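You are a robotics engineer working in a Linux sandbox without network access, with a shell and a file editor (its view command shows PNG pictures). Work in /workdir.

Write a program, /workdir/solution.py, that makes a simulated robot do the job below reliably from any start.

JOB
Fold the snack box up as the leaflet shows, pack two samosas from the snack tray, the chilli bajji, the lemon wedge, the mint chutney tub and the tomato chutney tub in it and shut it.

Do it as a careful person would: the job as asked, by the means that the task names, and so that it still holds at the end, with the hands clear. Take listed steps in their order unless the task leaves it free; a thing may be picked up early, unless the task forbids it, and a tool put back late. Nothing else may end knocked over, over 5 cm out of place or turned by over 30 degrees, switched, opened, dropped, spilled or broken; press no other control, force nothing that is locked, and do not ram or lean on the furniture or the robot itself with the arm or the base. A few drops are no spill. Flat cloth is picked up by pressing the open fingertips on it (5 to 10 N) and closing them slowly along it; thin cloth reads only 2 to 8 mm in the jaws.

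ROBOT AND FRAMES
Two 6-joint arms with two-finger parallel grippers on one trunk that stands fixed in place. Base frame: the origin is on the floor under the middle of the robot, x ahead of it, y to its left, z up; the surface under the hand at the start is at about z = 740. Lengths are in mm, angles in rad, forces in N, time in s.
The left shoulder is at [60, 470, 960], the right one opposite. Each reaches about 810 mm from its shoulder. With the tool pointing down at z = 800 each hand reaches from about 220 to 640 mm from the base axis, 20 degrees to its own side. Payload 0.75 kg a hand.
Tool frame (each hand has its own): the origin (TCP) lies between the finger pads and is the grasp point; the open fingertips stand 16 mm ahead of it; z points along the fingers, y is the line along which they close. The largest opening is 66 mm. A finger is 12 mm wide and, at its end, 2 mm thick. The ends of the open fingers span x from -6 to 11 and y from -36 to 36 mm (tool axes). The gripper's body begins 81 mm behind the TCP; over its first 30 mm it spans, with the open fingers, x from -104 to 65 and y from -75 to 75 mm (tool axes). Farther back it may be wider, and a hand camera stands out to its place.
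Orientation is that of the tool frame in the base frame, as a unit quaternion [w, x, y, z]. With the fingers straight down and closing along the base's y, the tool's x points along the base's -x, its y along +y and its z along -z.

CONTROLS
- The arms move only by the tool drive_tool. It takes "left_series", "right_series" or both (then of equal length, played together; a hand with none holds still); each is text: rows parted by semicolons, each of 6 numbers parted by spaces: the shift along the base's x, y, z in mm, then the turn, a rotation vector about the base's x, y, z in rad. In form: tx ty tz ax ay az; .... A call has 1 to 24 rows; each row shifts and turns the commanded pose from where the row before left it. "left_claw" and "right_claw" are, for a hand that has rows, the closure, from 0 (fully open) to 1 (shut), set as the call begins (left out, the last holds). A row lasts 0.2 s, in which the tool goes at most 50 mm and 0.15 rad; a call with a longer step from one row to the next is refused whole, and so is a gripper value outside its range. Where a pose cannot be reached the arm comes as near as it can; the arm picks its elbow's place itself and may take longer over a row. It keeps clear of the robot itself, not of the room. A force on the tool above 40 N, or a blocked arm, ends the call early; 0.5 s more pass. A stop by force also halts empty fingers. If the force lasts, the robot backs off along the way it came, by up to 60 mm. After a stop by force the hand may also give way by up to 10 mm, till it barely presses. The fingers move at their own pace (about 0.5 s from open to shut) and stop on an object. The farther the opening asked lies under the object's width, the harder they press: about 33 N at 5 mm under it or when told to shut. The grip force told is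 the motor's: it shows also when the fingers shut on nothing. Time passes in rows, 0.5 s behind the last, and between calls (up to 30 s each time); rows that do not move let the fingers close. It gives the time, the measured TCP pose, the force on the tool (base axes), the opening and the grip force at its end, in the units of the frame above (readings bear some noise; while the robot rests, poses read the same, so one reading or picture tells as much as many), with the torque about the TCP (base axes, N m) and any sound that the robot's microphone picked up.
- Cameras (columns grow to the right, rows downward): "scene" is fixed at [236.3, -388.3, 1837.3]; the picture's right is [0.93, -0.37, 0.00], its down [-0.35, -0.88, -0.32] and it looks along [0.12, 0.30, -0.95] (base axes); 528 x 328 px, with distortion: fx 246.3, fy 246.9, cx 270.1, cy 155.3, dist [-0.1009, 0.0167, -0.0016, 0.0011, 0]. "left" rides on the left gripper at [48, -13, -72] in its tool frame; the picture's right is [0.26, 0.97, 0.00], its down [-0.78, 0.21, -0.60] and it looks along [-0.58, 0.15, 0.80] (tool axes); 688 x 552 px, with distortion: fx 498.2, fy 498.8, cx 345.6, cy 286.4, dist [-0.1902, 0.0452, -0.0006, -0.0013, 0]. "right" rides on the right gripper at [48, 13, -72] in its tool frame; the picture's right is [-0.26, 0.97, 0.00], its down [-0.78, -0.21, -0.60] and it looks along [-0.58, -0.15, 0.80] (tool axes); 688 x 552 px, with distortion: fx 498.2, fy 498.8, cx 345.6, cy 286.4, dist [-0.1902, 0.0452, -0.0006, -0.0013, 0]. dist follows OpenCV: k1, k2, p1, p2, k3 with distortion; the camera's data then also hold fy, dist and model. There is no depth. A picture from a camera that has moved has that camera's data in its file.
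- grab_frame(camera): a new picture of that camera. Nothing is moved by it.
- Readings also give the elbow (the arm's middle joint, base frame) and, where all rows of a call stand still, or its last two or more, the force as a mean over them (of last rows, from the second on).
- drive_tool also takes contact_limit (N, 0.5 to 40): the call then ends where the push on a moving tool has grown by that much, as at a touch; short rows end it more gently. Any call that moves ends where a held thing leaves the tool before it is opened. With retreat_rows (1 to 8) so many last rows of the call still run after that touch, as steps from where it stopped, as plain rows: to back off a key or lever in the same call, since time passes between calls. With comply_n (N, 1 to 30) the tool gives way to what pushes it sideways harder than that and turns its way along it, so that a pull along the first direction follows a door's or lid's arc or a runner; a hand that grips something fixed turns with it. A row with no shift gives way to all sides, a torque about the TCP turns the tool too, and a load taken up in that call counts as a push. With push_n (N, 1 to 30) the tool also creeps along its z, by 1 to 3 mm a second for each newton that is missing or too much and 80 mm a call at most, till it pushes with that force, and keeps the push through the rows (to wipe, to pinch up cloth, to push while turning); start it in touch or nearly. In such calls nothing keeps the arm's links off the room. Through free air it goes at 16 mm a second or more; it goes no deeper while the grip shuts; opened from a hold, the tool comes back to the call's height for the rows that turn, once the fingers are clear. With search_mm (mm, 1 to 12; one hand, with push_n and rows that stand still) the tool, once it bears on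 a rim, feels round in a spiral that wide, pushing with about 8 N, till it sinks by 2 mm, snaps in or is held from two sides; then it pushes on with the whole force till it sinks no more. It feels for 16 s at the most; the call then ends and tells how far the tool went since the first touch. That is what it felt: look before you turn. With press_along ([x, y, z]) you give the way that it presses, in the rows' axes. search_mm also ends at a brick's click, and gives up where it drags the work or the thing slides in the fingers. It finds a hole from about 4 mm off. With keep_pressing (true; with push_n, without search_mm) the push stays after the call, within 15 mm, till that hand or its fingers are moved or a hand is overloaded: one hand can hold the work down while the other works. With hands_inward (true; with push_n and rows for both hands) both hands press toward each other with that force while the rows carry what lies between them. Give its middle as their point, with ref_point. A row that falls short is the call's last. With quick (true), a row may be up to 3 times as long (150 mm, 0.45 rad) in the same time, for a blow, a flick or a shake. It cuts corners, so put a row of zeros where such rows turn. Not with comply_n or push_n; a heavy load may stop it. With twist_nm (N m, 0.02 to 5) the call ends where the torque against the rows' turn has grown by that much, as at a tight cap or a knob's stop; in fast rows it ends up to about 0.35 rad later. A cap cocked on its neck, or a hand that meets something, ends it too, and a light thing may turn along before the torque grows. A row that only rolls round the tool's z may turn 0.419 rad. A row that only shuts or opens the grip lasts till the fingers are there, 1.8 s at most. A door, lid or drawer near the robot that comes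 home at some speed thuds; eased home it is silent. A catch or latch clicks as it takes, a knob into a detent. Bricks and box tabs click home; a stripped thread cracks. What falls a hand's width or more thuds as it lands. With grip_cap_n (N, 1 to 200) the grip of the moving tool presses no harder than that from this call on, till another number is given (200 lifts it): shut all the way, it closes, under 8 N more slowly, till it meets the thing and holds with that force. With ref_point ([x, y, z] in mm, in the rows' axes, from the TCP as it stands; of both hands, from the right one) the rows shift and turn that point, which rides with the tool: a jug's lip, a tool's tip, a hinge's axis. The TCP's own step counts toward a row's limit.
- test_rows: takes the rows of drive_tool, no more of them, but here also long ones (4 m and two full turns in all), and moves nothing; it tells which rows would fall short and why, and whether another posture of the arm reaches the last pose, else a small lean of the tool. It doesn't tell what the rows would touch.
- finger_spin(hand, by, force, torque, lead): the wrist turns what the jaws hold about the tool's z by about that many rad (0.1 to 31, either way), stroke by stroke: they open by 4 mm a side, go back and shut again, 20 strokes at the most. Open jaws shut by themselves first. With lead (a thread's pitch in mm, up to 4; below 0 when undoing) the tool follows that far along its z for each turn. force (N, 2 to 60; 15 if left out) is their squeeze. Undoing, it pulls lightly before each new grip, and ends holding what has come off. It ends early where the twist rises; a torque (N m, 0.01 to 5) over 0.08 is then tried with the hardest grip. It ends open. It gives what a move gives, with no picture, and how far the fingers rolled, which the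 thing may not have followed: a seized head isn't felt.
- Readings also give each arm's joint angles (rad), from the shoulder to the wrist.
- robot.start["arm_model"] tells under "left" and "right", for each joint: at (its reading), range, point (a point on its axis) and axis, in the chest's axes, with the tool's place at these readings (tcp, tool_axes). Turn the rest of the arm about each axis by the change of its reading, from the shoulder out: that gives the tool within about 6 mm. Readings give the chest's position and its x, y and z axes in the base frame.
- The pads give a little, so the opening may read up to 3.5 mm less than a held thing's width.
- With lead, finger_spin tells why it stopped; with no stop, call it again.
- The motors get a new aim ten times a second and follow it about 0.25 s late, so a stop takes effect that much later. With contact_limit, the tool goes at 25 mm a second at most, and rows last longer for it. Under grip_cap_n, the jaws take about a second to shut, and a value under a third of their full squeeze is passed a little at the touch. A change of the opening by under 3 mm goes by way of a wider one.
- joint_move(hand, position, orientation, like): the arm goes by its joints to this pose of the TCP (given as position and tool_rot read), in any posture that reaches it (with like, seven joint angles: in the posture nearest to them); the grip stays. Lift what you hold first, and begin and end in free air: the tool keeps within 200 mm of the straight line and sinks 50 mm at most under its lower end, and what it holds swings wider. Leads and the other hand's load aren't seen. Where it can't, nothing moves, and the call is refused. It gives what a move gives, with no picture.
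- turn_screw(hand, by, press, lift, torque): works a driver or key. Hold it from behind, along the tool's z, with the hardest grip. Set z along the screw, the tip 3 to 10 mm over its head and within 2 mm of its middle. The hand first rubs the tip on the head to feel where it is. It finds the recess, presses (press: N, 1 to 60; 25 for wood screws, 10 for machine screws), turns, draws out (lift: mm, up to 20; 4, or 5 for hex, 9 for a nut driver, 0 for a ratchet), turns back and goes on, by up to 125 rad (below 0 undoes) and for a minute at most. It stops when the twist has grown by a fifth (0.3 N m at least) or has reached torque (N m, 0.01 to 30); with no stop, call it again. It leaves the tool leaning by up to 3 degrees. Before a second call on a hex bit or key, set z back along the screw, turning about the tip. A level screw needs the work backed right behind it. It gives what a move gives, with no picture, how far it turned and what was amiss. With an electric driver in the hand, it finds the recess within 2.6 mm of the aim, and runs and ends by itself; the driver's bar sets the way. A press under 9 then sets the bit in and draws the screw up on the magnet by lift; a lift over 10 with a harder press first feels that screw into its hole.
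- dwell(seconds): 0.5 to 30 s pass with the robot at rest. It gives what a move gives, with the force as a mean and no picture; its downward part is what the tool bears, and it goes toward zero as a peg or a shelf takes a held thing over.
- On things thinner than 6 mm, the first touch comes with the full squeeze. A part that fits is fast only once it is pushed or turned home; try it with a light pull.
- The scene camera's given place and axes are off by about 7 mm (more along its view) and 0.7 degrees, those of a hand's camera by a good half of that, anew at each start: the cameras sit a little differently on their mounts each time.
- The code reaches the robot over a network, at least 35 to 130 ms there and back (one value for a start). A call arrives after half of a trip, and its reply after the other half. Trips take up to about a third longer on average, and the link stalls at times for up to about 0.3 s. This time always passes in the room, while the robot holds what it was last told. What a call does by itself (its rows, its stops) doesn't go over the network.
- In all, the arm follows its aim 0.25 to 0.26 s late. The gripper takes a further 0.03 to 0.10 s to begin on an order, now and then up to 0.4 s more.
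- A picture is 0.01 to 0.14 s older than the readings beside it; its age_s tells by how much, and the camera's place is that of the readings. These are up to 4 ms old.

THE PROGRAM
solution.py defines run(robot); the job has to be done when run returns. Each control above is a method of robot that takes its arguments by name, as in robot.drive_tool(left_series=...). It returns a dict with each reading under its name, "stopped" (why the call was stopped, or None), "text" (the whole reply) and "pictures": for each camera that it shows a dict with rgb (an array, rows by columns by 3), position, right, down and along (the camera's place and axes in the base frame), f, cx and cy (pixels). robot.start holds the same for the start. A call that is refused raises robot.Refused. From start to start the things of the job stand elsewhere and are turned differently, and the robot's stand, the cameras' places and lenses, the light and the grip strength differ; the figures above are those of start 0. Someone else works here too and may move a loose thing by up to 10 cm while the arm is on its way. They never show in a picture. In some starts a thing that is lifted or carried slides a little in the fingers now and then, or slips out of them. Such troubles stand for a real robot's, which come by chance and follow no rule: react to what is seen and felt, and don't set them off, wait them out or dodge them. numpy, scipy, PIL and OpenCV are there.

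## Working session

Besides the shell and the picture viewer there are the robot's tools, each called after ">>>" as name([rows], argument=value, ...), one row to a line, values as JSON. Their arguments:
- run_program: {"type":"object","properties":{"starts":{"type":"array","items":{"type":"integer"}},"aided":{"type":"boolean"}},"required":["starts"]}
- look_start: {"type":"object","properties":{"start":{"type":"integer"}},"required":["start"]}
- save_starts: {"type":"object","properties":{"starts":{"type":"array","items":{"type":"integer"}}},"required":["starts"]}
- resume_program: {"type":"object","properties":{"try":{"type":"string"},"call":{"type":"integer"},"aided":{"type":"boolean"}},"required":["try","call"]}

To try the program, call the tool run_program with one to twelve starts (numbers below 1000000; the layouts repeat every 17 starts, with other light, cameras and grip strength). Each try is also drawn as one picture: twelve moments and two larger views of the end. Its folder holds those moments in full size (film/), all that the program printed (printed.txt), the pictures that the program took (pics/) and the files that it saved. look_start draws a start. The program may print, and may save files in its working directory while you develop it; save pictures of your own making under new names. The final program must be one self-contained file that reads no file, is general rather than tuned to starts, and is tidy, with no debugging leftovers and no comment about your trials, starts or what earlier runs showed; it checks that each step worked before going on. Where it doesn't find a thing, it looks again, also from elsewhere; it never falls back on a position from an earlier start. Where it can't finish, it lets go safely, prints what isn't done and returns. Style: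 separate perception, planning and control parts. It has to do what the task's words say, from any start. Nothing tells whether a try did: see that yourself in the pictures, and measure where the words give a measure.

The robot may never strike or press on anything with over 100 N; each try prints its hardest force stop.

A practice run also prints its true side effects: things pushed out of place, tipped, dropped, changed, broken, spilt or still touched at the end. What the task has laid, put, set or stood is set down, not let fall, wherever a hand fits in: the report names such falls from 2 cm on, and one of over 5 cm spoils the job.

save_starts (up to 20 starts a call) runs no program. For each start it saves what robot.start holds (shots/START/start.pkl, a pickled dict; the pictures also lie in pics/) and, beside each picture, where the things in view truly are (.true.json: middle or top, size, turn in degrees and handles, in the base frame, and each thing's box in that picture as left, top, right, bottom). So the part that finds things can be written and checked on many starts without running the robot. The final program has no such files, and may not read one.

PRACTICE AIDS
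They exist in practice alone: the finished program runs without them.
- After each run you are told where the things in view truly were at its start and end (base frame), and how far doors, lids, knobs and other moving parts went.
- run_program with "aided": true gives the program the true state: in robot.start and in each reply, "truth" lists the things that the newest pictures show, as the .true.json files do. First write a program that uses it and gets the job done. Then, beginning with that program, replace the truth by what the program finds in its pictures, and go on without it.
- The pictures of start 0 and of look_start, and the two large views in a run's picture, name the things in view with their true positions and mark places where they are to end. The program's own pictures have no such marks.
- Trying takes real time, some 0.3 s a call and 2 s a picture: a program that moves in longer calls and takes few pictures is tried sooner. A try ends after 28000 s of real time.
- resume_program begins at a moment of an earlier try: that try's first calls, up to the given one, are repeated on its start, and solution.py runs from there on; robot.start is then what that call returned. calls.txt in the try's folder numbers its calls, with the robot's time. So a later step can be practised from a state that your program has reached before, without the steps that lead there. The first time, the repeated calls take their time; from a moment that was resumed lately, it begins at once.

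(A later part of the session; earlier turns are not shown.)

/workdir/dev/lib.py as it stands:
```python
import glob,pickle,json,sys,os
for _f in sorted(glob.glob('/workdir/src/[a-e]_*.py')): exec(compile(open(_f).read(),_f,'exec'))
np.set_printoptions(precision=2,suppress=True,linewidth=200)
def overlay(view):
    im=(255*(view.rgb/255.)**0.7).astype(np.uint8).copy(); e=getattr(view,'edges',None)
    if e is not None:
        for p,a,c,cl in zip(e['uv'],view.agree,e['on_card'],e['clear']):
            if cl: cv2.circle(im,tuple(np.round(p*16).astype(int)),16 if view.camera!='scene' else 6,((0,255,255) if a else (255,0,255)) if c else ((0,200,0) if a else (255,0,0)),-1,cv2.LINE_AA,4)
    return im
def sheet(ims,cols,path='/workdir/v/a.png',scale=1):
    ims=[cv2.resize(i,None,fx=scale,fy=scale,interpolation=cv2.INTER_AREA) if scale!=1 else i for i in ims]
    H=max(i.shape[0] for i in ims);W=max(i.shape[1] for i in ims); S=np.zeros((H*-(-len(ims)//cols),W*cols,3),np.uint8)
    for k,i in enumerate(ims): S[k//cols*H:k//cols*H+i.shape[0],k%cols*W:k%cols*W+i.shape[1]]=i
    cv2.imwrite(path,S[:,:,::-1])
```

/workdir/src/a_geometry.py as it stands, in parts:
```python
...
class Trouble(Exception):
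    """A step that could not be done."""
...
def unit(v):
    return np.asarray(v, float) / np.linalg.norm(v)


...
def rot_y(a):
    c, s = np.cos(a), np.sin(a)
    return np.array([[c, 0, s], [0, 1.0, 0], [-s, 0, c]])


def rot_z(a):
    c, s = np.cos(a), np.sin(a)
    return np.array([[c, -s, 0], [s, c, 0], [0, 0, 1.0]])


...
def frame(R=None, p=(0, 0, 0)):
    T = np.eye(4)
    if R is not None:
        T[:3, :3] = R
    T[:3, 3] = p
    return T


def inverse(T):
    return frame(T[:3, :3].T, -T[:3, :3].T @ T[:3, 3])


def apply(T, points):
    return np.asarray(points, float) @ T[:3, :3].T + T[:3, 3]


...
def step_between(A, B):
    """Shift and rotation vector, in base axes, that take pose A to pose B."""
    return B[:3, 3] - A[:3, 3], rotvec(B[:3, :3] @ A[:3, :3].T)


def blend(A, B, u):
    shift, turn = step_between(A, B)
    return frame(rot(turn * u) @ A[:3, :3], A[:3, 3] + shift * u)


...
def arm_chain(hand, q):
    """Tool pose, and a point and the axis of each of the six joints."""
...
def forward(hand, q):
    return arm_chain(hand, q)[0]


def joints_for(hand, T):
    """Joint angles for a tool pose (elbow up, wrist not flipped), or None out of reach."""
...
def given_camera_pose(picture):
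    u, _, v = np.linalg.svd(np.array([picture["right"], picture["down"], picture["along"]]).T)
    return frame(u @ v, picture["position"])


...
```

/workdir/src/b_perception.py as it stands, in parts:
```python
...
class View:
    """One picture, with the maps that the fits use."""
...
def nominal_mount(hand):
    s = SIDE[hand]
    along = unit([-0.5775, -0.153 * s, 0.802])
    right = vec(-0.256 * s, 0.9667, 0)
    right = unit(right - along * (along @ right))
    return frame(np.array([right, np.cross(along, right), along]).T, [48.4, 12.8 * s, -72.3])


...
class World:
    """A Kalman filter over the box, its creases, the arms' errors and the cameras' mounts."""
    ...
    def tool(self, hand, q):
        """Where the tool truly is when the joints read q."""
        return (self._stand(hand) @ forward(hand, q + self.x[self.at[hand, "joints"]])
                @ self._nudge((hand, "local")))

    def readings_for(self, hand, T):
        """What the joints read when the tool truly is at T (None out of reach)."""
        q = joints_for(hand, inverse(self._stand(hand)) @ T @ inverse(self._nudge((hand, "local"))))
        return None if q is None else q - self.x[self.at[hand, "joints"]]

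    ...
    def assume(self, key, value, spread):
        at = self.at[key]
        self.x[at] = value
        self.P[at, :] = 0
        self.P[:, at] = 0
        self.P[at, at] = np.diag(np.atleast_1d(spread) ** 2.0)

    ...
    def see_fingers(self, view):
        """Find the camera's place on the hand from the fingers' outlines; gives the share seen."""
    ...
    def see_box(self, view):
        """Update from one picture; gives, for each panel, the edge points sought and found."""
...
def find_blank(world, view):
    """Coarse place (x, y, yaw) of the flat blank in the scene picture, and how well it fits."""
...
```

View /workdir/v/a.png

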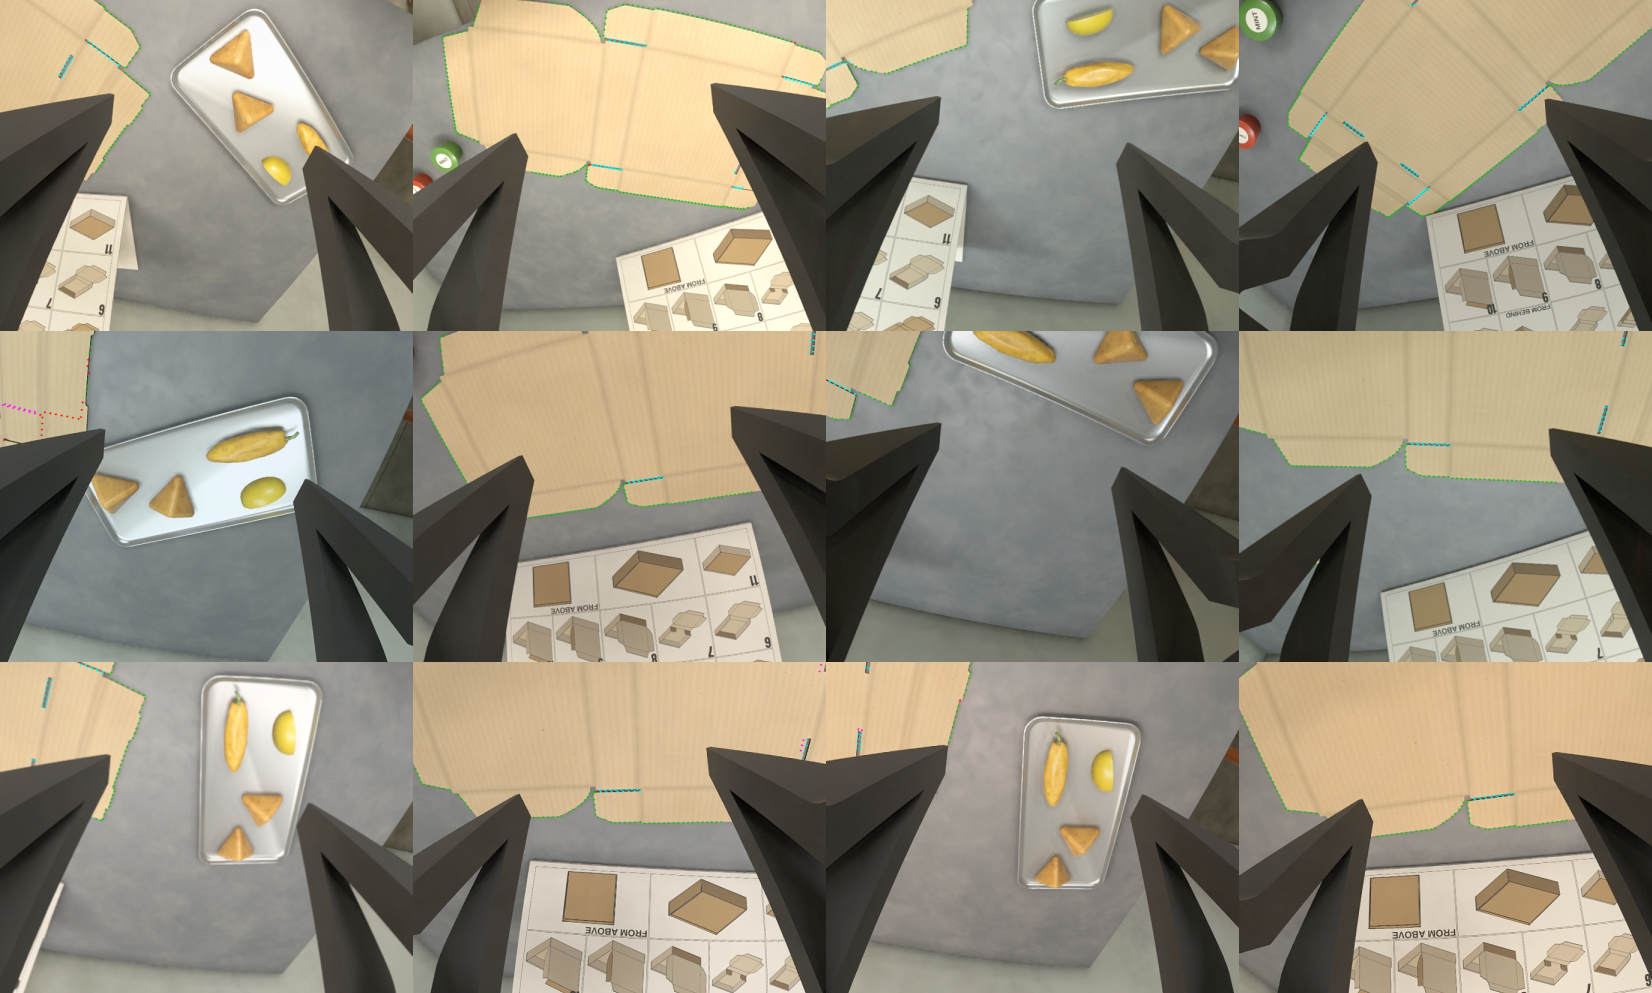

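```bash
cd /workdir; cat > src/c_control.py <<'EOF'


# ======================================================================================
# Control
# ======================================================================================

PLAY = rad([0.25, 0.7, 0.38, 0.3, 0.2, 0.3])        # how far each joint trails its aim
STIFFNESS = vec(43, 265, 227, 10.4, 37, 10.4)       # of the joints, N m per rad
ROW_TIME, MOST_ROWS = 0.2, 24


class Arm:
    """Leads one soft arm along true poses, making up for its joints' friction and errors."""

    def __init__(self, robot, world, hand):
        self.robot, self.world, self.hand = robot, world, hand
        self.read(robot.start)
        self.aim = self.q.copy()            # what the motors were last told
        self.goal = self.q.copy()           # where the joints should be
        self.push = np.zeros(3)             # force that the fingertips should exert
        self.trend = np.zeros(6)            # the way each joint last went
        self.sag = np.zeros(6)              # steady part of reading minus aim

    def read(self, reply):
        hand = self.hand
        w, x, y, z = reply[hand + "_tool_rot"]
        angles = np.delete(np.array(reply[hand + "_joint angles"], float), 2)
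        T = frame(Rotation.from_quat([x, y, z, w]).as_matrix(), reply[hand + "_position"])
        q = joints_for(hand, T)
        self.q = angles if q is None or abs(q - angles).max() > 0.2 else q
        self.opening = float(reply[hand + "_gripper_width"])
        self.force = np.array(reply[hand + "_contact_force"], float)

    def pose(self):
        return self.world.tool(self.hand, self.q)

    def target(self):
        return self.world.tool(self.hand, self.goal)

    def tip(self):
        return apply(self.pose(), TIP)

    def _give(self, q, force):
        """How far the joints' aims must lead for the fingertips to exert this force."""
        T, points, axes = arm_chain(self.hand, q)
        return (np.cross(apply(T, TIP) - points, force) * axes).sum(1) / 1000 / STIFFNESS

    def _rows(self, stations, pushes, speed):
        """Joint goals and pushes, one for each row, through the stations, with a soft end."""
        fine, force, cost = [self.goal], [self.push], [0.0]
        T = forward(self.hand, self.goal)
        for q, push in zip(stations, pushes):
            q0, push0 = fine[-1], force[-1]
            for u in np.linspace(0, 1, int(abs(q - q0).max() / 0.02) + 3)[1:]:
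                fine.append(q0 + (q - q0) * u)
                force.append(push0 + (push - push0) * u)
                before, T = T, forward(self.hand, fine[-1])
                shift, turn = step_between(before, T)
                cost.append(cost[-1] + 1e-6 + max(
                    np.linalg.norm(shift) / (speed * ROW_TIME),
                    np.linalg.norm(turn) / min(0.1, speed * 0.0012),
                    abs(fine[-1] - fine[-2]).max() / 0.16,
                    np.linalg.norm(force[-1] - force[-2]) / 2.0))
        total = cost[-1]
        marks = np.linspace(0, total, int(np.ceil(total)) + 1)[1:]
        if total > 1.5 and speed > 45:
            last = marks[-1] - marks[-2]
            marks = np.r_[marks[0] * 0.35, marks[:-1], total - last * vec(0.45, 0.15, 0)]
        return [(np.array([np.interp(m, cost, c) for c in np.transpose(fine)]),
                 np.array([np.interp(m, cost, c) for c in np.transpose(force)])) for m in marks]

    def through_joints(self, stations, speed=140, claw=None, push=None, **options):
        """Go through joint readings; push is a force, or one for each station."""
        pushes = np.broadcast_to(np.zeros(3) if push is None else push, (len(stations), 3))
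        rows = self._rows(stations, pushes, speed)
        if claw is not None:
            options[self.hand + "_claw"] = float(np.clip(1 - claw / OPEN, 0, 1))
        reply = None
        for chunk in np.array_split(np.arange(len(rows)), -(-len(rows) // MOST_ROWS)):
            series = []
            for q, force in (rows[i] for i in chunk):
                lead = q + self._give(q, force)
                change = lead - self.goal - self._give(self.goal, self.push)
                self.trend = np.clip(self.trend + change / (0.12 * PLAY), -1, 1)
                aim = lead - self.sag + self.trend * PLAY
                series.append(np.concatenate(step_between(forward(self.hand, self.aim),
                                                          forward(self.hand, aim))))
                self.aim, self.goal, self.push = aim, q, force
            text = ";".join(" ".join("%.5f" % v for v in row) for row in series)
            reply = self.robot.drive_tool(**{self.hand + "_series": text}, **options)
            self.read(reply)
            if reply["stopped"] or "short by" in reply["text"]:
                self._start_afresh()
                raise Trouble("the %s arm was held up (%s)"
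                              % (self.hand, reply["stopped"] or "out of reach"))
        return reply

    def _start_afresh(self):
        """After a stop the motors' aim is where the arm stands."""
        self.goal, self.aim = self.q.copy(), self.q.copy()
        self.push, self.trend = np.zeros(3), np.zeros(6)

    def follow(self, poses, speed=50, **options):
        """Go through true poses in straight lines."""
        dense, pushes = [], []
        push = options.pop("push", None)
        wanted = np.broadcast_to(np.zeros(3) if push is None else push, (len(poses), 3))
        before, push0 = self.target(), self.push
        for T, push in zip(poses, wanted):
            shift, turn = step_between(before, T)
            count = int(max(np.linalg.norm(shift) / 12, np.linalg.norm(turn) / 0.08)) + 1
            for u in np.linspace(0, 1, count + 1)[1:]:
                dense.append(self.world.readings_for(self.hand, blend(before, T, u)))
                pushes.append(push0 + (push - push0) * u)
            before, push0 = T, push
        if any(q is None for q in dense):
            raise Trouble("a pose is out of the %s arm's reach" % self.hand)
        return self.through_joints(dense, speed, push=np.array(pushes), **options)

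    def learn(self):
        """In free air, whatever keeps the joints off their goal is sag."""
        self.sag += self.q - self.goal
        self.goal = self.q.copy()

    def settle(self, T, within=1.0, tries=3):
        """Bring the tool to a pose in free air."""
        for _ in range(tries):
            self.learn()
            if np.linalg.norm(self.tip() - apply(T, TIP)) < within:
                break
            self.follow([T], 40)

    def grip(self, opening, **options):
        return self.through_joints([self.goal], claw=opening, push=self.push, **options)

    def look(self):
        picture = self.robot.grab_frame(camera=self.hand)["pictures"][self.hand]
        q = joints_for(self.hand, given_camera_pose(picture) @ inverse(nominal_mount(self.hand)))
        return View(self.hand, picture, self.q if q is None else q, self.opening)
EOF
cat >> dev/lib.py <<'EOF'
import time
SHORT=lambda n:n.replace('snack box ','').replace('right ','R').replace('left ','L').replace(' wall','').replace(' ','')
class Proxy:
    "logs calls; keeps the newest truth"
    def __init__(s,robot,n=0): s.r=robot; s.start=robot.start; s.Refused=robot.Refused; s.n=n; s.truth={}; s.f=open('dbg.txt','w'); s.last=robot.start; s.take(robot.start); s.t0=time.time()
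    def take(s,r):
        t=r.get('truth'); t=t['things'] if isinstance(t,dict) else (t or []); s.fresh=[]
        for k in t:
            n=k['name']; n=n+'2' if n in s.fresh else n
            s.truth[n]=k; s.fresh.append(n)
    def __getattr__(s,m):
        if m.startswith('__'): raise AttributeError(m)
        def f(**kw):
            r=getattr(s.r,m)(**kw); s.n+=1; s.take(r)
            if 't' in r: s.last=r
            for l in r['text'].split('\n'):
                if l and not l.startswith(('left_','right_','t:','chest','taken')) and 'allow' not in l: s.log('   !',l[:230])
            return r
        return f
    def log(s,*a): print('[%d]'%s.n,*a,file=s.f,flush=True)
    def state(s):
        b=s.truth.get('snack box',{})
        return ('box %s %s tilt %s | '%(b.get('centre'),b.get('yaw'),b.get('tilt')))+' '.join('%s=%d'%(SHORT(n),s.truth[n]['now']) for n in s.fresh if 'now' in s.truth[n])
def truebox(px):
    b=px.truth['snack box']; return vec(*b['centre'][:2],rad(b['yaw']-90))
def save(name,view): cv2.imwrite(name+'.jpg',overlay(view)[:,:,::-1])
def tool_axes(z,y):
    z=unit(z); y=unit(np.asarray(y,float)-z*(z@y)); return np.array([np.cross(y,z),y,z]).T
def leaning(heading,lean,roll=0): return rot_z(rad(heading))@rot_y(np.pi-rad(lean))@rot_z(rad(roll))
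def at(p,R,off=TIP): return frame(R,np.asarray(p,float)-R@off)
EOF
cat > dev/exp.py <<'EOF'
exec(open('/workdir/dev/lib.py').read())
def fly(a,T,claw=None):
    a.through_joints([a.world.readings_for(a.hand,T)],claw=claw); a.learn()
def calibrate(px):
    w=World(px.start['pictures']['scene']); A={h:Arm(px,w,h) for h in HANDS}
    v=View('scene',px.start['pictures']['scene']); b,sc=find_blank(w,v); w.assume('box',b,[12,12,.05]); w.see_box(v)
    for h in HANDS: fly(A[h],frame(leaning(0,0),[330,-420*SIDE[h],1000]))
    for h in HANDS:
        a=A[h]; s=SIDE[h]
        for k,(dx,dy,z,hd,ln,rl) in enumerate([(-90,150,960,20,0,0),(-40,110,850,50,20,40),(-20,110,830,60,35,-50),(-110,200,840,-10,10,-30)]):
            c=w.box()[:3,3]; fly(a,frame(leaning(hd*s,ln,rl*s),[c[0]+dx,c[1]-s*dy,z])); v=a.look()
            if k==0: px.log('fingers',w.see_fingers(v))
            r=w.see_box(v); save('cal%s%d'%(h,k),v); px.log(h,np.sum(list(r.values()),0),w.x[:3]-truebox(px),np.degrees(w.x[w.at[h,'joints']]),w.x[w.at[h,'local']][:3])
        fly(a,frame(leaning(0,0),[330,-420*s,1000]))
    return w,A
def dump(name,px,w,A):
    pickle.dump((px.n,w.__dict__,{h:{k:v for k,v in a.__dict__.items() if k not in('robot','world')} for h,a in A.items()}),open(name+'.pkl','wb')); px.log('checkpoint',name)
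def load(path,robot):
    n,wd,ad=pickle.load(open('/workdir/runs/'+path+'.pkl','rb')); px=Proxy(robot,n); w=World.__new__(World); w.__dict__=wd; A={}
    for h in ad: A[h]=Arm.__new__(Arm); A[h].__dict__=dict(ad[h],robot=px,world=w)
    return px,w,A
def where(px,a,tag,off=TIP):
    Bi=inverse(a.world.box()); p=apply(Bi@a.pose(),off); px.log(tag,a.hand[0],'tip',p.round(1),'err',(p-apply(Bi@a.target(),off)).round(1),'F',(Bi[:3,:3]@a.force).round(1),'w',a.opening)
def snap(px,a,name,fit=False):
    v=a.look()
    if fit: a.world.see_box(v)
    save(name,v); px.log(name,px.state()); return v
EOF
cat > solution.py <<'EOF'
exec(open('/workdir/dev/exp.py').read())
def run(robot):
    px=Proxy(robot); w,A=calibrate(px); dump('cal',px,w,A); L,R=A['left'],A['right']; B=w.box()
    # stiffness test on the bare table
    T=at([560,-300,760],leaning(30,25)); fly(R,frame(T[:3,:3],T[:3,3]+[0,0,60]),claw=0); R.follow([T]); R.settle(T); where(px,R,'above')
    for z in(748,744,741,739):
        T=at([560,-300,z],leaning(30,25)); R.follow([T],30); where(px,R,'z%d'%z)
    Bi=B[:3,:3].T
    for F in[(0,0,-3),(0,0,-6),(0,0,-12),(-1.5,3,-12),(1.5,-3,-12),(0,0,-12),(4,2,-12),(-4,-2,-12),(0,0,-12),(0,0,0)]:
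        R.follow([T],30,push=F); r=px.dwell(seconds=1); R.read(r); px.log(F,R.tip().round(1),r['right_mean force'],np.degrees(R.q-R.aim))
    R.follow([frame(T[:3,:3],T[:3,3]+[0,0,100])],100); where(px,R,'up'); R.learn()
    # hold
    H=B@at([55,-20,CARD],leaning(-140,40)); fly(L,frame(H[:3,:3],H[:3,3]+[0,0,50]),claw=0); H2=frame(H[:3,:3],H[:3,3]+[0,0,10]); L.follow([H2]); L.settle(H2)
    L.follow([H,H],30,push=[(0,0,0),(0,0,-8)]); where(px,L,'hold')
    # scoop the near side with the outer finger's inner face
    Rt=tool_axes([.45,-.45,-1],[0,1,0]); off=vec(3.5,33,16); P=lambda y,z:B@at([-40,y,z],Rt,off)
    px.log(np.degrees(w.readings_for('right',P(150,0))))
    fly(R,P(155,70),claw=66); R.follow([P(153,15)]); R.settle(P(153,15)); snap(px,R,'s0',True); B=w.box(); R.settle(P(153,10)); where(px,R,'pre',off)
    R.follow([P(153,2),P(153,2)],25,push=[(0,0,0),(0,0,-1.5)]); where(px,R,'down',off); dump('down',px,w,A)
    R.follow([P(140,2)],20,push=(0,0,-1)); where(px,R,'in',off); snap(px,R,'s1')
    for k,(y,z) in enumerate([(138,6),(136,12),(130,20),(120,28),(105,33),(95,33),(80,28)]):
        R.follow([P(y,z)],20); where(px,R,'lift',off); snap(px,R,'s%d'%(k+2))
    R.follow([P(130,50),P(130,90)],40); snap(px,R,'s9'); px.dwell(seconds=10); snap(px,R,'s10'); where(px,L,'hold')
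EOF
```

```text
(no output)
```

>>> run_program(starts=[8], aided=true)

```text
start 8: the program crashed; ended at 107 s after 58 calls; force stops 0; side effects: snack box is still touched; picture: runs/007_start8/film.png
truly, at the start (base frame, mm): snack box middle [422.0, 31.0, 741.0], turned 177.0 degrees; samosa middle [569.0, 425.0, 762.0], turned 92.0 degrees; snack box inside top [422.0, 29.0, 743.0], turned 177.0 degrees; samosa middle [505.0, 446.0, 762.0], turned 152.0 degrees; chilli bajji middle [412.0, 405.0, 756.0], turned -178.0 degrees; lemon wedge middle [405.0, 462.0, 755.0], turned -168.0 degrees; mint chutney tub middle [642.0, -427.0, 755.0], turned 151.0 degrees; tomato chutney tub middle [315.0, -388.0, 755.0], turned 179.0 degrees; snack box right back ear middle [295.0, -83.0, 741.0], turned to 0.0 degrees (shut 90.0, open 0.0); snack box back wall middle [415.0, -90.0, 741.0], turned to -0.0 degrees (shut 90.0, open 0.0); snack box right lid wing middle [298.0, -203.0, 741.0], turned to 0.0 degrees (shut 90.0, open 0.0); snack box lid middle [409.0, -205.0, 741.0], turned to 0.0 degrees (shut 90.0, open 0.0); snack box right side middle [301.0, 37.0, 741.0], turned to 0.0 degrees (shut 90.0, open 0.0); snack box left back ear middle [536.0, -96.0, 741.0], turned to 0.0 degrees (shut 90.0, open 0.0); snack box left lid wing middle [520.0, -214.0, 741.0], turned to 0.0 degrees (shut 90.0, open 0.0); snack box left side middle [542.0, 24.0, 741.0], turned to 0.0 degrees (shut 90.0, open 0.0)
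truly, at the end (base frame, mm): snack box middle [423.0, 29.0, 741.0], turned 177.0 degrees; samosa middle [569.0, 425.0, 762.0], turned 92.0 degrees; snack box inside top [423.0, 28.0, 743.0], turned 177.0 degrees; samosa middle [505.0, 446.0, 762.0], turned 152.0 degrees; chilli bajji middle [412.0, 405.0, 756.0], turned -178.0 degrees; lemon wedge middle [405.0, 462.0, 755.0], turned -168.0 degrees; mint chutney tub middle [642.0, -427.0, 755.0], turned 151.0 degrees; tomato chutney tub middle [315.0, -388.0, 755.0], turned 179.0 degrees; snack box front wall middle [430.0, 150.0, 742.0], turned to 0.0 degrees (shut 90.0, open 0.0); snack box right side middle [303.0, 36.0, 742.0], turned to 0.0 degrees (shut 90.0, open 0.0); snack box wall top middle [432.0, 177.0, 742.0], turned to -0.0 degrees (shut 90.0, open 0.0); snack box right back ear middle [296.0, -84.0, 742.0], turned to 0.0 degrees (shut 90.0, open 0.0); snack box inner wall middle [433.0, 204.0, 742.0], turned to -0.0 degrees (shut 90.0, open 0.0); snack box left front ear middle [551.0, 145.0, 742.0], turned to 0.0 degrees (shut 90.0, open 0.0); snack box left side middle [544.0, 22.0, 742.0], turned to 0.0 degrees (shut 90.0, open 0.0); snack box right front ear middle [310.0, 159.0, 742.0], turned to 0.0 degrees (shut 90.0, open 0.0)
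truly, parts that move: snack box right back ear turns from 90 (shut) to 0 (open) degrees: 0 at the start, 0 to 0 on the way, 0 at the end; snack box back wall turns from 90 (shut) to 0 (open) degrees: -0 at the start, -0 to -0 on the way, -0 at the end; snack box right lid wing turns from 90 (shut) to 0 (open) degrees: 0 at the start, 0 to 0 on the way, 0 at the end; snack box lid turns from 90 (shut) to 0 (open) degrees: 0 at the start, 0 to 0 on the way, 0 at the end; snack box right side turns from 90 (shut) to 0 (open) degrees: 0 at the start, 0 to 0 on the way, 0 at the end; snack box left back ear turns from 90 (shut) to 0 (open) degrees: 0 at the start, 0 to 0 on the way, 0 at the end; snack box left lid wing turns from 90 (shut) to 0 (open) degrees: 0 at the start, 0 to 0 on the way, 0 at the end; snack box left side turns from 90 (shut) to 0 (open) degrees: 0 at the start, 0 to 0 on the way, 0 at the end
Traceback (most recent call last):
  File "solution.py", line 18, in run
    fly(R,P(155,70),claw=66); R.follow([P(153,15)]); R.settle(P(153,15)); snap(px,R,'s0',True); B=w.box(); R.settle(P(153,10)); where(px,R,'pre',off)
                              ~~~~~~~~^^^^^^^^^^^^^
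  File "/workdir/src/c_control.py", line 118, in follow
    return self.through_joints(dense, speed, push=np.array(pushes), **options)
           ~~~~~~~~~~~~~~~~~~~^^^^^^^^^^^^^^^^^^^^^^^^^^^^^^^^^^^^^^^^^^^^^^^^
  File "/workdir/src/c_control.py", line 94, in through_joints
    raise Trouble("the %s arm was held up (%s)"
<run_path>.Trouble: the right arm was held up (out of reach)
```

```bash
cd /workdir; cat $(ls -d runs/* | tail -1)/dbg.txt
```

```text
[4] fingers 0.9833333333333333
[4] left [110 110] [-15.06   5.26  -0.01] [-0.29 -0.31  0.46 -0.4   3.52  0.17] [ 0.06  0.06 -0.04]
[6] left [52 52] [-16.24   3.46  -0.  ] [ 0.66 -0.24  0.36 -0.58  3.58  1.81] [ 0.11 -0.15  0.11]
[8] left [136 129] [-16.71   4.26  -0.  ] [ 0.67 -0.38  0.27 -0.53  3.92  1.8 ] [-0.59  0.12 -0.06]
[10] left [100 100] [-16.6    3.98  -0.  ] [ 0.68 -0.34  0.2  -0.48  3.92  1.78] [-0.14 -0.15 -0.07]
[13] fingers 1.0
[13] right [116 115] [-13.85   5.98   0.  ] [ 0.19 -0.03  0.4   1.25  1.43  1.37] [ 0.07 -0.01  0.01]
[15] right [44 43] [-12.75   5.77   0.01] [-0.06 -0.04  0.35  1.22  1.44  0.9 ] [-0.17  0.14 -0.13]
[17] right [89 89] [-14.24   4.35   0.  ] [ 0.05 -0.38  0.77  1.21  1.56  1.28] [-0.38 -0.11 -0.57]
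[19] right [69 68] [-13.67   4.5    0.  ] [-0.02 -0.22  0.49  1.22  1.72  1.17] [-0.38  0.48 -0.05]
[20] checkpoint cal
[25] above r tip [-328.3 -170.3   21.2] err [-0.6 -2.5  1.2] F [ 3.4 -8.6 -5.3] w 0.0
[26] z748 r tip [-328.2 -169.3   10.5] err [-0.5 -1.5  2.5] F [-0.5  4.4  2.9] w 0.0
[27] z744 r tip [-328.8 -168.5    5.4] err [-1.  -0.7  1.4] F [-1.6  7.7  3.8] w 0.0
[28] z741 r tip [-328.8 -168.5    2.6] err [-1.  -0.7  1.6] F [-1.4  6.7  3.5] w 0.0
[29] z739 r tip [-328.6 -169.     2.2] err [-0.8 -1.2  3.2] F [-0.3  7.8  4.4] w 0.0
[31] (0, 0, -3) [ 562.2 -300.5  742.1] [3.9, 1.42, 7.81] [-0.13 -1.23 -0.13  4.79  0.45 -4.62]
[33] (0, 0, -6) [ 561.9 -300.5  742.1] [2.47, 1.77, 7.76] [-0.06 -1.6  -0.38  4.41  0.16 -4.04]
[35] (0, 0, -12) [ 561.8 -300.7  741.9] [7.11, 3.07, 10.71] [-0.09 -2.26 -0.92  4.76 -0.43 -4.65]
[37] (-1.5, 3, -12) [ 560.2 -299.9  741.8] [8.0, -3.98, 12.38] [-2.95 -2.34 -0.9   3.66 -0.58 -4.07]
[39] (1.5, -3, -12) [ 560.3 -300.8  741.9] [-2.72, 6.82, 12.43] [ 2.32 -1.91  0.14  5.98  0.5  -5.24]
[41] (0, 0, -12) [ 560.3 -300.3  741.9] [4.56, 0.23, 11.93] [-0.52 -2.12 -0.6   4.06 -0.09 -4.31]
[43] (4, 2, -12) [ 560.7 -296.3  742.6] [-1.28, -1.23, 2.34] [-0.66 -0.76  0.49  4.61  0.88 -4.91]
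[45] (-4, -2, -12) [ 558.3 -298.1  741.8] [10.84, 5.98, 12.47] [ 0.77 -2.64 -1.22  4.76 -1.11 -4.3 ]
[47] (0, 0, -12) [ 557.8 -298.1  742.3] [3.92, 1.75, 5.51] [-0.4  -1.11  0.07  5.08  0.74 -4.64]
[49] (0, 0, 0) [ 562.4 -296.5  745. ] [-3.04, 0.03, -1.76] [-0.39  0.23  0.89  5.41  1.19 -5.38]
[50] up r tip [-328.2 -169.8   98.2] err [-0.5 -2.1 -0.8] F [-0.7  0.8 -5.3] w 0.0
[56] hold l tip [ 55.3 -25.7  10.6] err [ 0.3 -5.7  7.7] F [-3.   0.6 12. ] w 0.0
[56] [ 70.08  36.36 104.1  -57.87  15.73  38.02]
[58]    ! right hand out of reach, approached as far as the arm can: row 7 (row 7: the arm would meet the robot's body; short by 9.0 mm and 0.0 rad)
```

```bash
cd /workdir && ls -la . src dev runs && wc -l src/* dev/*.py && cat src/a_geometry.py
```

```text
.:
total 40
drwxr-xr-x  9 agent agent 4096 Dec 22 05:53 .
drwxr-xr-x 22 root  root  4096 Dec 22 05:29 ..
drwxr-xr-x  3 agent agent 4096 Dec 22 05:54 dev
drwxr-xr-x  2 agent agent 4096 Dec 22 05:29 pics
drwxr-xr-x 10 agent agent 4096 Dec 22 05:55 runs
drwxr-xr-x 19 agent agent 4096 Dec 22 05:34 shots
-rw-r--r--  1 agent agent 1876 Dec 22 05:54 solution.py
drwxr-xr-x  2 agent agent 4096 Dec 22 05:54 src
drwxr-xr-x  3 agent agent 4096 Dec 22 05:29 start0
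drwxr-xr-x  2 agent agent 4096 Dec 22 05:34 v

dev:
total 108
drwxr-xr-x 3 agent agent  4096 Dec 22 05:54 .
drwxr-xr-x 9 agent agent  4096 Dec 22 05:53 ..
drwxr-xr-x 2 agent agent  4096 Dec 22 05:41 __pycache__
-rw-r--r-- 1 agent agent 20637 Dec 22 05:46 armerr.pkl
-rw-r--r-- 1 agent agent   801 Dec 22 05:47 c1.py
-rw-r--r-- 1 agent agent   376 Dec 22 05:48 c2.py
-rw-r--r-- 1 agent agent  1608 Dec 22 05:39 cam.py
-rw-r--r-- 1 agent agent  1305 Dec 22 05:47 e1.py
-rw-r--r-- 1 agent agent  1118 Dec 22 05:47 e2.py
-rw-r--r-- 1 agent agent  1805 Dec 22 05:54 exp.py
-rw-r--r-- 1 agent agent  1023 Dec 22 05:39 f1.py
-rw-r--r-- 1 agent agent   657 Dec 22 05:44 f2.py
-rw-r--r-- 1 agent agent  3677 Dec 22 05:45 f3.py
-rw-r--r-- 1 agent agent  2408 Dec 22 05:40 kin.py
-rw-r--r-- 1 agent agent  2742 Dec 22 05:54 lib.py
-rw-r--r-- 1 agent agent  5777 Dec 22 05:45 mounts.pkl
-rw-r--r-- 1 agent agent  4652 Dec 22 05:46 o1.py
-rw-r--r-- 1 agent agent  1178 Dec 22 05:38 piv.py
-rw-r--r-- 1 agent agent  1084 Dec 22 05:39 r1.py
-rw-r--r-- 1 agent agent   860 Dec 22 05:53 t1.py

runs:
total 40
drwxr-xr-x 10 agent agent 4096 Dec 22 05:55 .
drwxr-xr-x  9 agent agent 4096 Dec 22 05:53 ..
drwxr-xr-x  4 agent agent 4096 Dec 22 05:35 002_start1
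drwxr-xr-x  4 agent agent 4096 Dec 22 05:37 003_start1
drwxr-xr-x  4 agent agent 4096 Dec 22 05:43 004_start1
drwxr-xr-x  4 agent agent 4096 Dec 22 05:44 004_start9
drwxr-xr-x  4 agent agent 4096 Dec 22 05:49 005_start1
drwxr-xr-x  4 agent agent 4096 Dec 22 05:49 005_start11
drwxr-xr-x  4 agent agent 4096 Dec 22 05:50 006_start1
drwxr-xr-x  4 agent agent 4096 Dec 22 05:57 007_start8

src:
total 48
drwxr-xr-x 2 agent agent  4096 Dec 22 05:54 .
drwxr-xr-x 9 agent agent  4096 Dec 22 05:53 ..
-rw-r--r-- 1 agent agent  9900 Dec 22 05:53 a_geometry.py
-rw-r--r-- 1 agent agent 18497 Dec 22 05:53 b_perception.py
-rw-r--r-- 1 agent agent  6954 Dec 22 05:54 c_control.py
  271 src/a_geometry.py
  383 src/b_perception.py
  139 src/c_control.py
   14 dev/c1.py
    6 dev/c2.py
   28 dev/cam.py
   25 dev/e1.py
   24 dev/e2.py
   27 dev/exp.py
   17 dev/f1.py
   12 dev/f2.py
   63 dev/f3.py
   40 dev/kin.py
   44 dev/lib.py
   65 dev/o1.py
   20 dev/piv.py
   16 dev/r1.py
   14 dev/t1.py
 1208 total
"""Fold a roll-end snack box, pack it and shut it with two soft arms.

The file has five parts: geometry (arms, cameras, the box), perception, control,
planning (poses and paths) and the job itself.  Lengths are in mm, angles in rad
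unless a name or a comment says degrees.
"""
import cv2
import numpy as np
from scipy.ndimage import map_coordinates
from scipy.spatial.transform import Rotation

# ======================================================================================
# Geometry
# ======================================================================================

HANDS = ("left", "right")
SIDE = {"left": -1, "right": 1}
OTHER = {"left": "right", "right": "left"}
TABLE_Z = 740.0
EX, EY, EZ = np.eye(3)
rad = np.radians


class Trouble(Exception):
    """A step that could not be done."""


def vec(*values):
    return np.array(values, float)


def unit(v):
    return np.asarray(v, float) / np.linalg.norm(v)


def wrap(angle):
    return (angle + np.pi) % (2 * np.pi) - np.pi


def rot_y(a):
    c, s = np.cos(a), np.sin(a)
    return np.array([[c, 0, s], [0, 1.0, 0], [-s, 0, c]])


def rot_z(a):
    c, s = np.cos(a), np.sin(a)
    return np.array([[c, -s, 0], [s, c, 0], [0, 0, 1.0]])


def rot(rotvec):
    return cv2.Rodrigues(np.asarray(rotvec, float))[0]


def rotvec(R):
    return Rotation.from_matrix(R).as_rotvec()


def frame(R=None, p=(0, 0, 0)):
    T = np.eye(4)
    if R is not None:
        T[:3, :3] = R
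    T[:3, 3] = p
    return T


def inverse(T):
    return frame(T[:3, :3].T, -T[:3, :3].T @ T[:3, 3])


def apply(T, points):
    return np.asarray(points, float) @ T[:3, :3].T + T[:3, 3]


def turned_about(point, turn):
    R = rot(turn)
    return frame(R, point - R @ point)


def step_between(A, B):
    """Shift and rotation vector, in base axes, that take pose A to pose B."""
    return B[:3, 3] - A[:3, 3], rotvec(B[:3, :3] @ A[:3, :3].T)


def blend(A, B, u):
    shift, turn = step_between(A, B)
    return frame(rot(turn * u) @ A[:3, :3], A[:3, 3] + shift * u)


# ---- arms ----------------------------------------------------------------------------

UPPER_ARM = vec(60, 0, 300)
FOREARM = 300.0
WRIST_TO_TCP = 200.0
OPEN = 66.0                     # largest opening of the jaws
TIP = vec(3.5, 0, 16)           # the middle between the fingertips, in the tool frame


def shoulder(hand):
    return vec(60, -470 * SIDE[hand], 960)


def arm_chain(hand, q):
    """Tool pose, and a point and the axis of each of the six joints."""
    s = SIDE[hand]
    waist = rot_z(s * q[0])
    upper = waist @ rot_y(q[1])
    fore = upper @ rot_y(q[2])
    rolled = fore @ rot_z(s * q[3])
    pitched = rolled @ rot_y(q[4])
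    R = pitched @ rot_z(s * q[5])
    top = shoulder(hand)
    elbow = top + upper @ UPPER_ARM
    wrist = elbow + fore[:, 2] * FOREARM
    points = np.array([top, top, elbow, wrist, wrist, wrist])
    axes = np.array([s * EZ, waist[:, 1], waist[:, 1], s * fore[:, 2], rolled[:, 1],
                     s * pitched[:, 2]])
    return frame(R, wrist + R[:, 2] * WRIST_TO_TCP), points, axes


def forward(hand, q):
    return arm_chain(hand, q)[0]


def joints_for(hand, T):
    """Joint angles for a tool pose (elbow up, wrist not flipped), or None out of reach."""
    s = SIDE[hand]
    wrist = T[:3, 3] - WRIST_TO_TCP * T[:3, 2] - shoulder(hand)
    heading, out = np.arctan2(wrist[1], wrist[0]), np.hypot(wrist[0], wrist[1])
    upper, skew = np.linalg.norm(UPPER_ARM), np.arctan2(UPPER_ARM[0], UPPER_ARM[2])
    c = (wrist @ wrist - upper ** 2 - FOREARM ** 2) / (2 * upper * FOREARM)
    if abs(c) > 1:
        return None
    bend = np.arccos(c)
    lift = np.arctan2(out, wrist[2]) - np.arctan2(FOREARM * np.sin(bend), upper + FOREARM * c)
    M = (rot_z(heading) @ rot_y(lift + bend)).T @ T[:3, :3]
    return vec(s * heading, lift - skew, bend + skew, s * np.arctan2(M[1, 2], M[0, 2]),
               np.arccos(np.clip(M[2, 2], -1, 1)), s * np.arctan2(M[2, 1], -M[2, 0]))


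# ---- cameras -------------------------------------------------------------------------

class Lens:
    def __init__(self, picture):
        self.focal = vec(picture["f"], picture.get("fy", picture["f"]))
        self.centre = vec(picture["cx"], picture["cy"])
        self.dist = np.asarray(picture.get("dist", np.zeros(5)), float)
        self.size = vec(*picture["rgb"].shape[1::-1])
        self.field = np.linalg.norm(self.rays([[0, 0], self.size])[:, :2], axis=1).max()

    def pixels(self, Q):
        """Pixels of points given in the camera's frame."""
        depth = np.maximum(Q[..., 2], 1e-3)
        x, y = Q[..., 0] / depth, Q[..., 1] / depth
        k1, k2, p1, p2, k3 = self.dist
        r2 = np.minimum(x * x + y * y, 2.5)
        scale = 1 + r2 * (k1 + r2 * (k2 + r2 * k3))
        u = x * scale + 2 * p1 * x * y + p2 * (r2 + 2 * x * x)
        v = y * scale + 2 * p2 * x * y + p1 * (r2 + 2 * y * y)
        return np.stack([u, v], -1) * self.focal + self.centre

    def rays(self, pixels):
        K = np.array([[self.focal[0], 0, self.centre[0]], [0, self.focal[1], self.centre[1]],
                      [0, 0, 1]])
        flat = cv2.undistortPointsIter(np.asarray(pixels, float).reshape(-1, 1, 2), K, self.dist,
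                                       None, None, (cv2.TERM_CRITERIA_COUNT, 15, 0))[:, 0]
        return np.c_[flat, np.ones(len(flat))]

    def shows(self, Q, margin=4):
        uv = self.pixels(Q)
        return ((Q[..., 2] > 10) & (np.hypot(Q[..., 0], Q[..., 1]) < self.field * Q[..., 2])
                & (uv > margin).all(-1) & (uv < self.size - 1 - margin).all(-1))


def given_camera_pose(picture):
    u, _, v = np.linalg.svd(np.array([picture["right"], picture["down"], picture["along"]]).T)
    return frame(u @ v, picture["position"])


# ---- the box -------------------------------------------------------------------------
# Box frame: origin on the table under the middle of the floor panel, x toward the front
# (the double wall), z up.  A name ending in + or - is the panel on that side in y.

CARD = 2.9
HALF = 96.6                     # from the middle of the floor to its creases
WALL = 48.2


class Panel:
    """A flat piece of the blank; its outline begins and ends at its crease."""

    def __init__(self, parent, outline, creased=()):
        self.parent = parent
        self.outline = np.array(outline, float)
        self.creased = creased          # outline segments that carry another panel
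        a, b = self.outline[0], self.outline[-1]
        self.pivot = np.r_[(a + b) / 2, CARD / 2]
        along = np.r_[unit(b - a), 0]
        out = np.cross(EZ, along)
        self.out = out * np.sign(out[:2] @ (self.outline.mean(0) - a))
        self.axis = np.cross(self.out, EZ)


def _both_halves(half):
    return list(half) + [(x, -y) for x, y in reversed(half)]


def _blank():
    panels = {
        "floor": Panel(None, _both_halves([(-HALF, HALF), (HALF, HALF)]), (0, 1, 2)),
        "front": Panel("floor", _both_halves([(HALF, HALF), (144.6, HALF)]), (1,)),
        "top": Panel("front", _both_halves([(144.6, 94), (151.5, 94)]), (1,)),
        "inner": Panel("top", _both_halves([(151.5, 94), (195.4, 91.1), (195.4, 69),
                                            (198.3, 67.5), (198.3, 36.5), (195.4, 35)])),
        "back": Panel("floor", _both_halves([(-HALF, HALF), (-144.8, HALF)]), (1,)),
        "lid": Panel("back", _both_halves([(-144.8, 92.1), (-327.9, 92.1)]), (0, 1, 2)),
        "flap": Panel("lid", _both_halves([(-327.9, 87), (-366.9, 75.4)])),
    }
    for sign, s in (("+", 1), ("-", -1)):
        def mirrored(points):
            return [(x, s * y) for x, y in points]
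        panels["side" + sign] = Panel("floor", mirrored(
            [(93.3, HALF), (93.3, 144.9), (-93.3, 144.9), (-93.3, HALF)]), (0, 2))
        panels["front ear" + sign] = Panel("side" + sign, mirrored(
            [(93.3, 98.5), (151.2, 98.5), (151.2, 133), (131.3, 142.9), (93.3, 142.9)]))
        panels["back ear" + sign] = Panel("side" + sign, mirrored(
            [(-93.3, 99), (-150.3, 99), (-150.3, 132.8), (-130, 142.9), (-93.3, 142.9)]))
        panels["wing" + sign] = Panel("lid", mirrored(
            [(-151.5, 92.1), (-153.2, 98.2), (-158.8, 107.3), (-168, 116), (-180, 123.6),
             (-195.3, 132), (-305.7, 132), (-321.1, 92.1)]))
    return panels


PANELS = _blank()
CREASES = [name for name in PANELS if name != "floor"]
SLOTS = [np.array([(85.7, 34 * s), (90.2, 34 * s), (90.2, 70 * s), (85.7, 70 * s)])
         for s in (1, -1)]


def panel_frames(base, angles):
    """For each panel, the transform from its flat place in the box frame to where it is."""
    frames = {"floor": base}
    for name in CREASES:
        panel = PANELS[name]
        frames[name] = frames[panel.parent] @ turned_about(panel.pivot,
                                                           panel.axis * angles.get(name, 0.0))
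    return frames


def lineage(name):
    return [] if name == "floor" else [name] + lineage(PANELS[name].parent)


def inside_polygon(points, polygon):
    a, b = polygon, np.roll(polygon, -1, 0)
    x, y = points[:, :1], points[:, 1:2]
    rise = np.where(b[:, 1] == a[:, 1], 1e-9, b[:, 1] - a[:, 1])
    cross = a[:, 0] + (y - a[:, 1]) * (b[:, 0] - a[:, 0]) / rise
    return (((a[:, 1] > y) != (b[:, 1] > y)) & (x < cross)).sum(1) % 2 == 1


def ray_hits(frames, origin, directions):
    """Distances, in units of each direction, to every panel (inf where it is missed)."""
    hits = np.full((len(frames), len(directions)), np.inf)
    for i, (name, T) in enumerate(frames.items()):
        start = apply(inverse(T), origin)
        d = directions @ T[:3, :3]
        face = CARD if start[2] > CARD / 2 else 0.0
        t = (face - start[2]) / np.where(abs(d[:, 2]) < 1e-9, 1e-9, d[:, 2])
        ok = (t > 0) & inside_polygon(start[:2] + d[:, :2] * t[:, None], PANELS[name].outline)
        hits[i, ok] = t[ok]
    return hits
```

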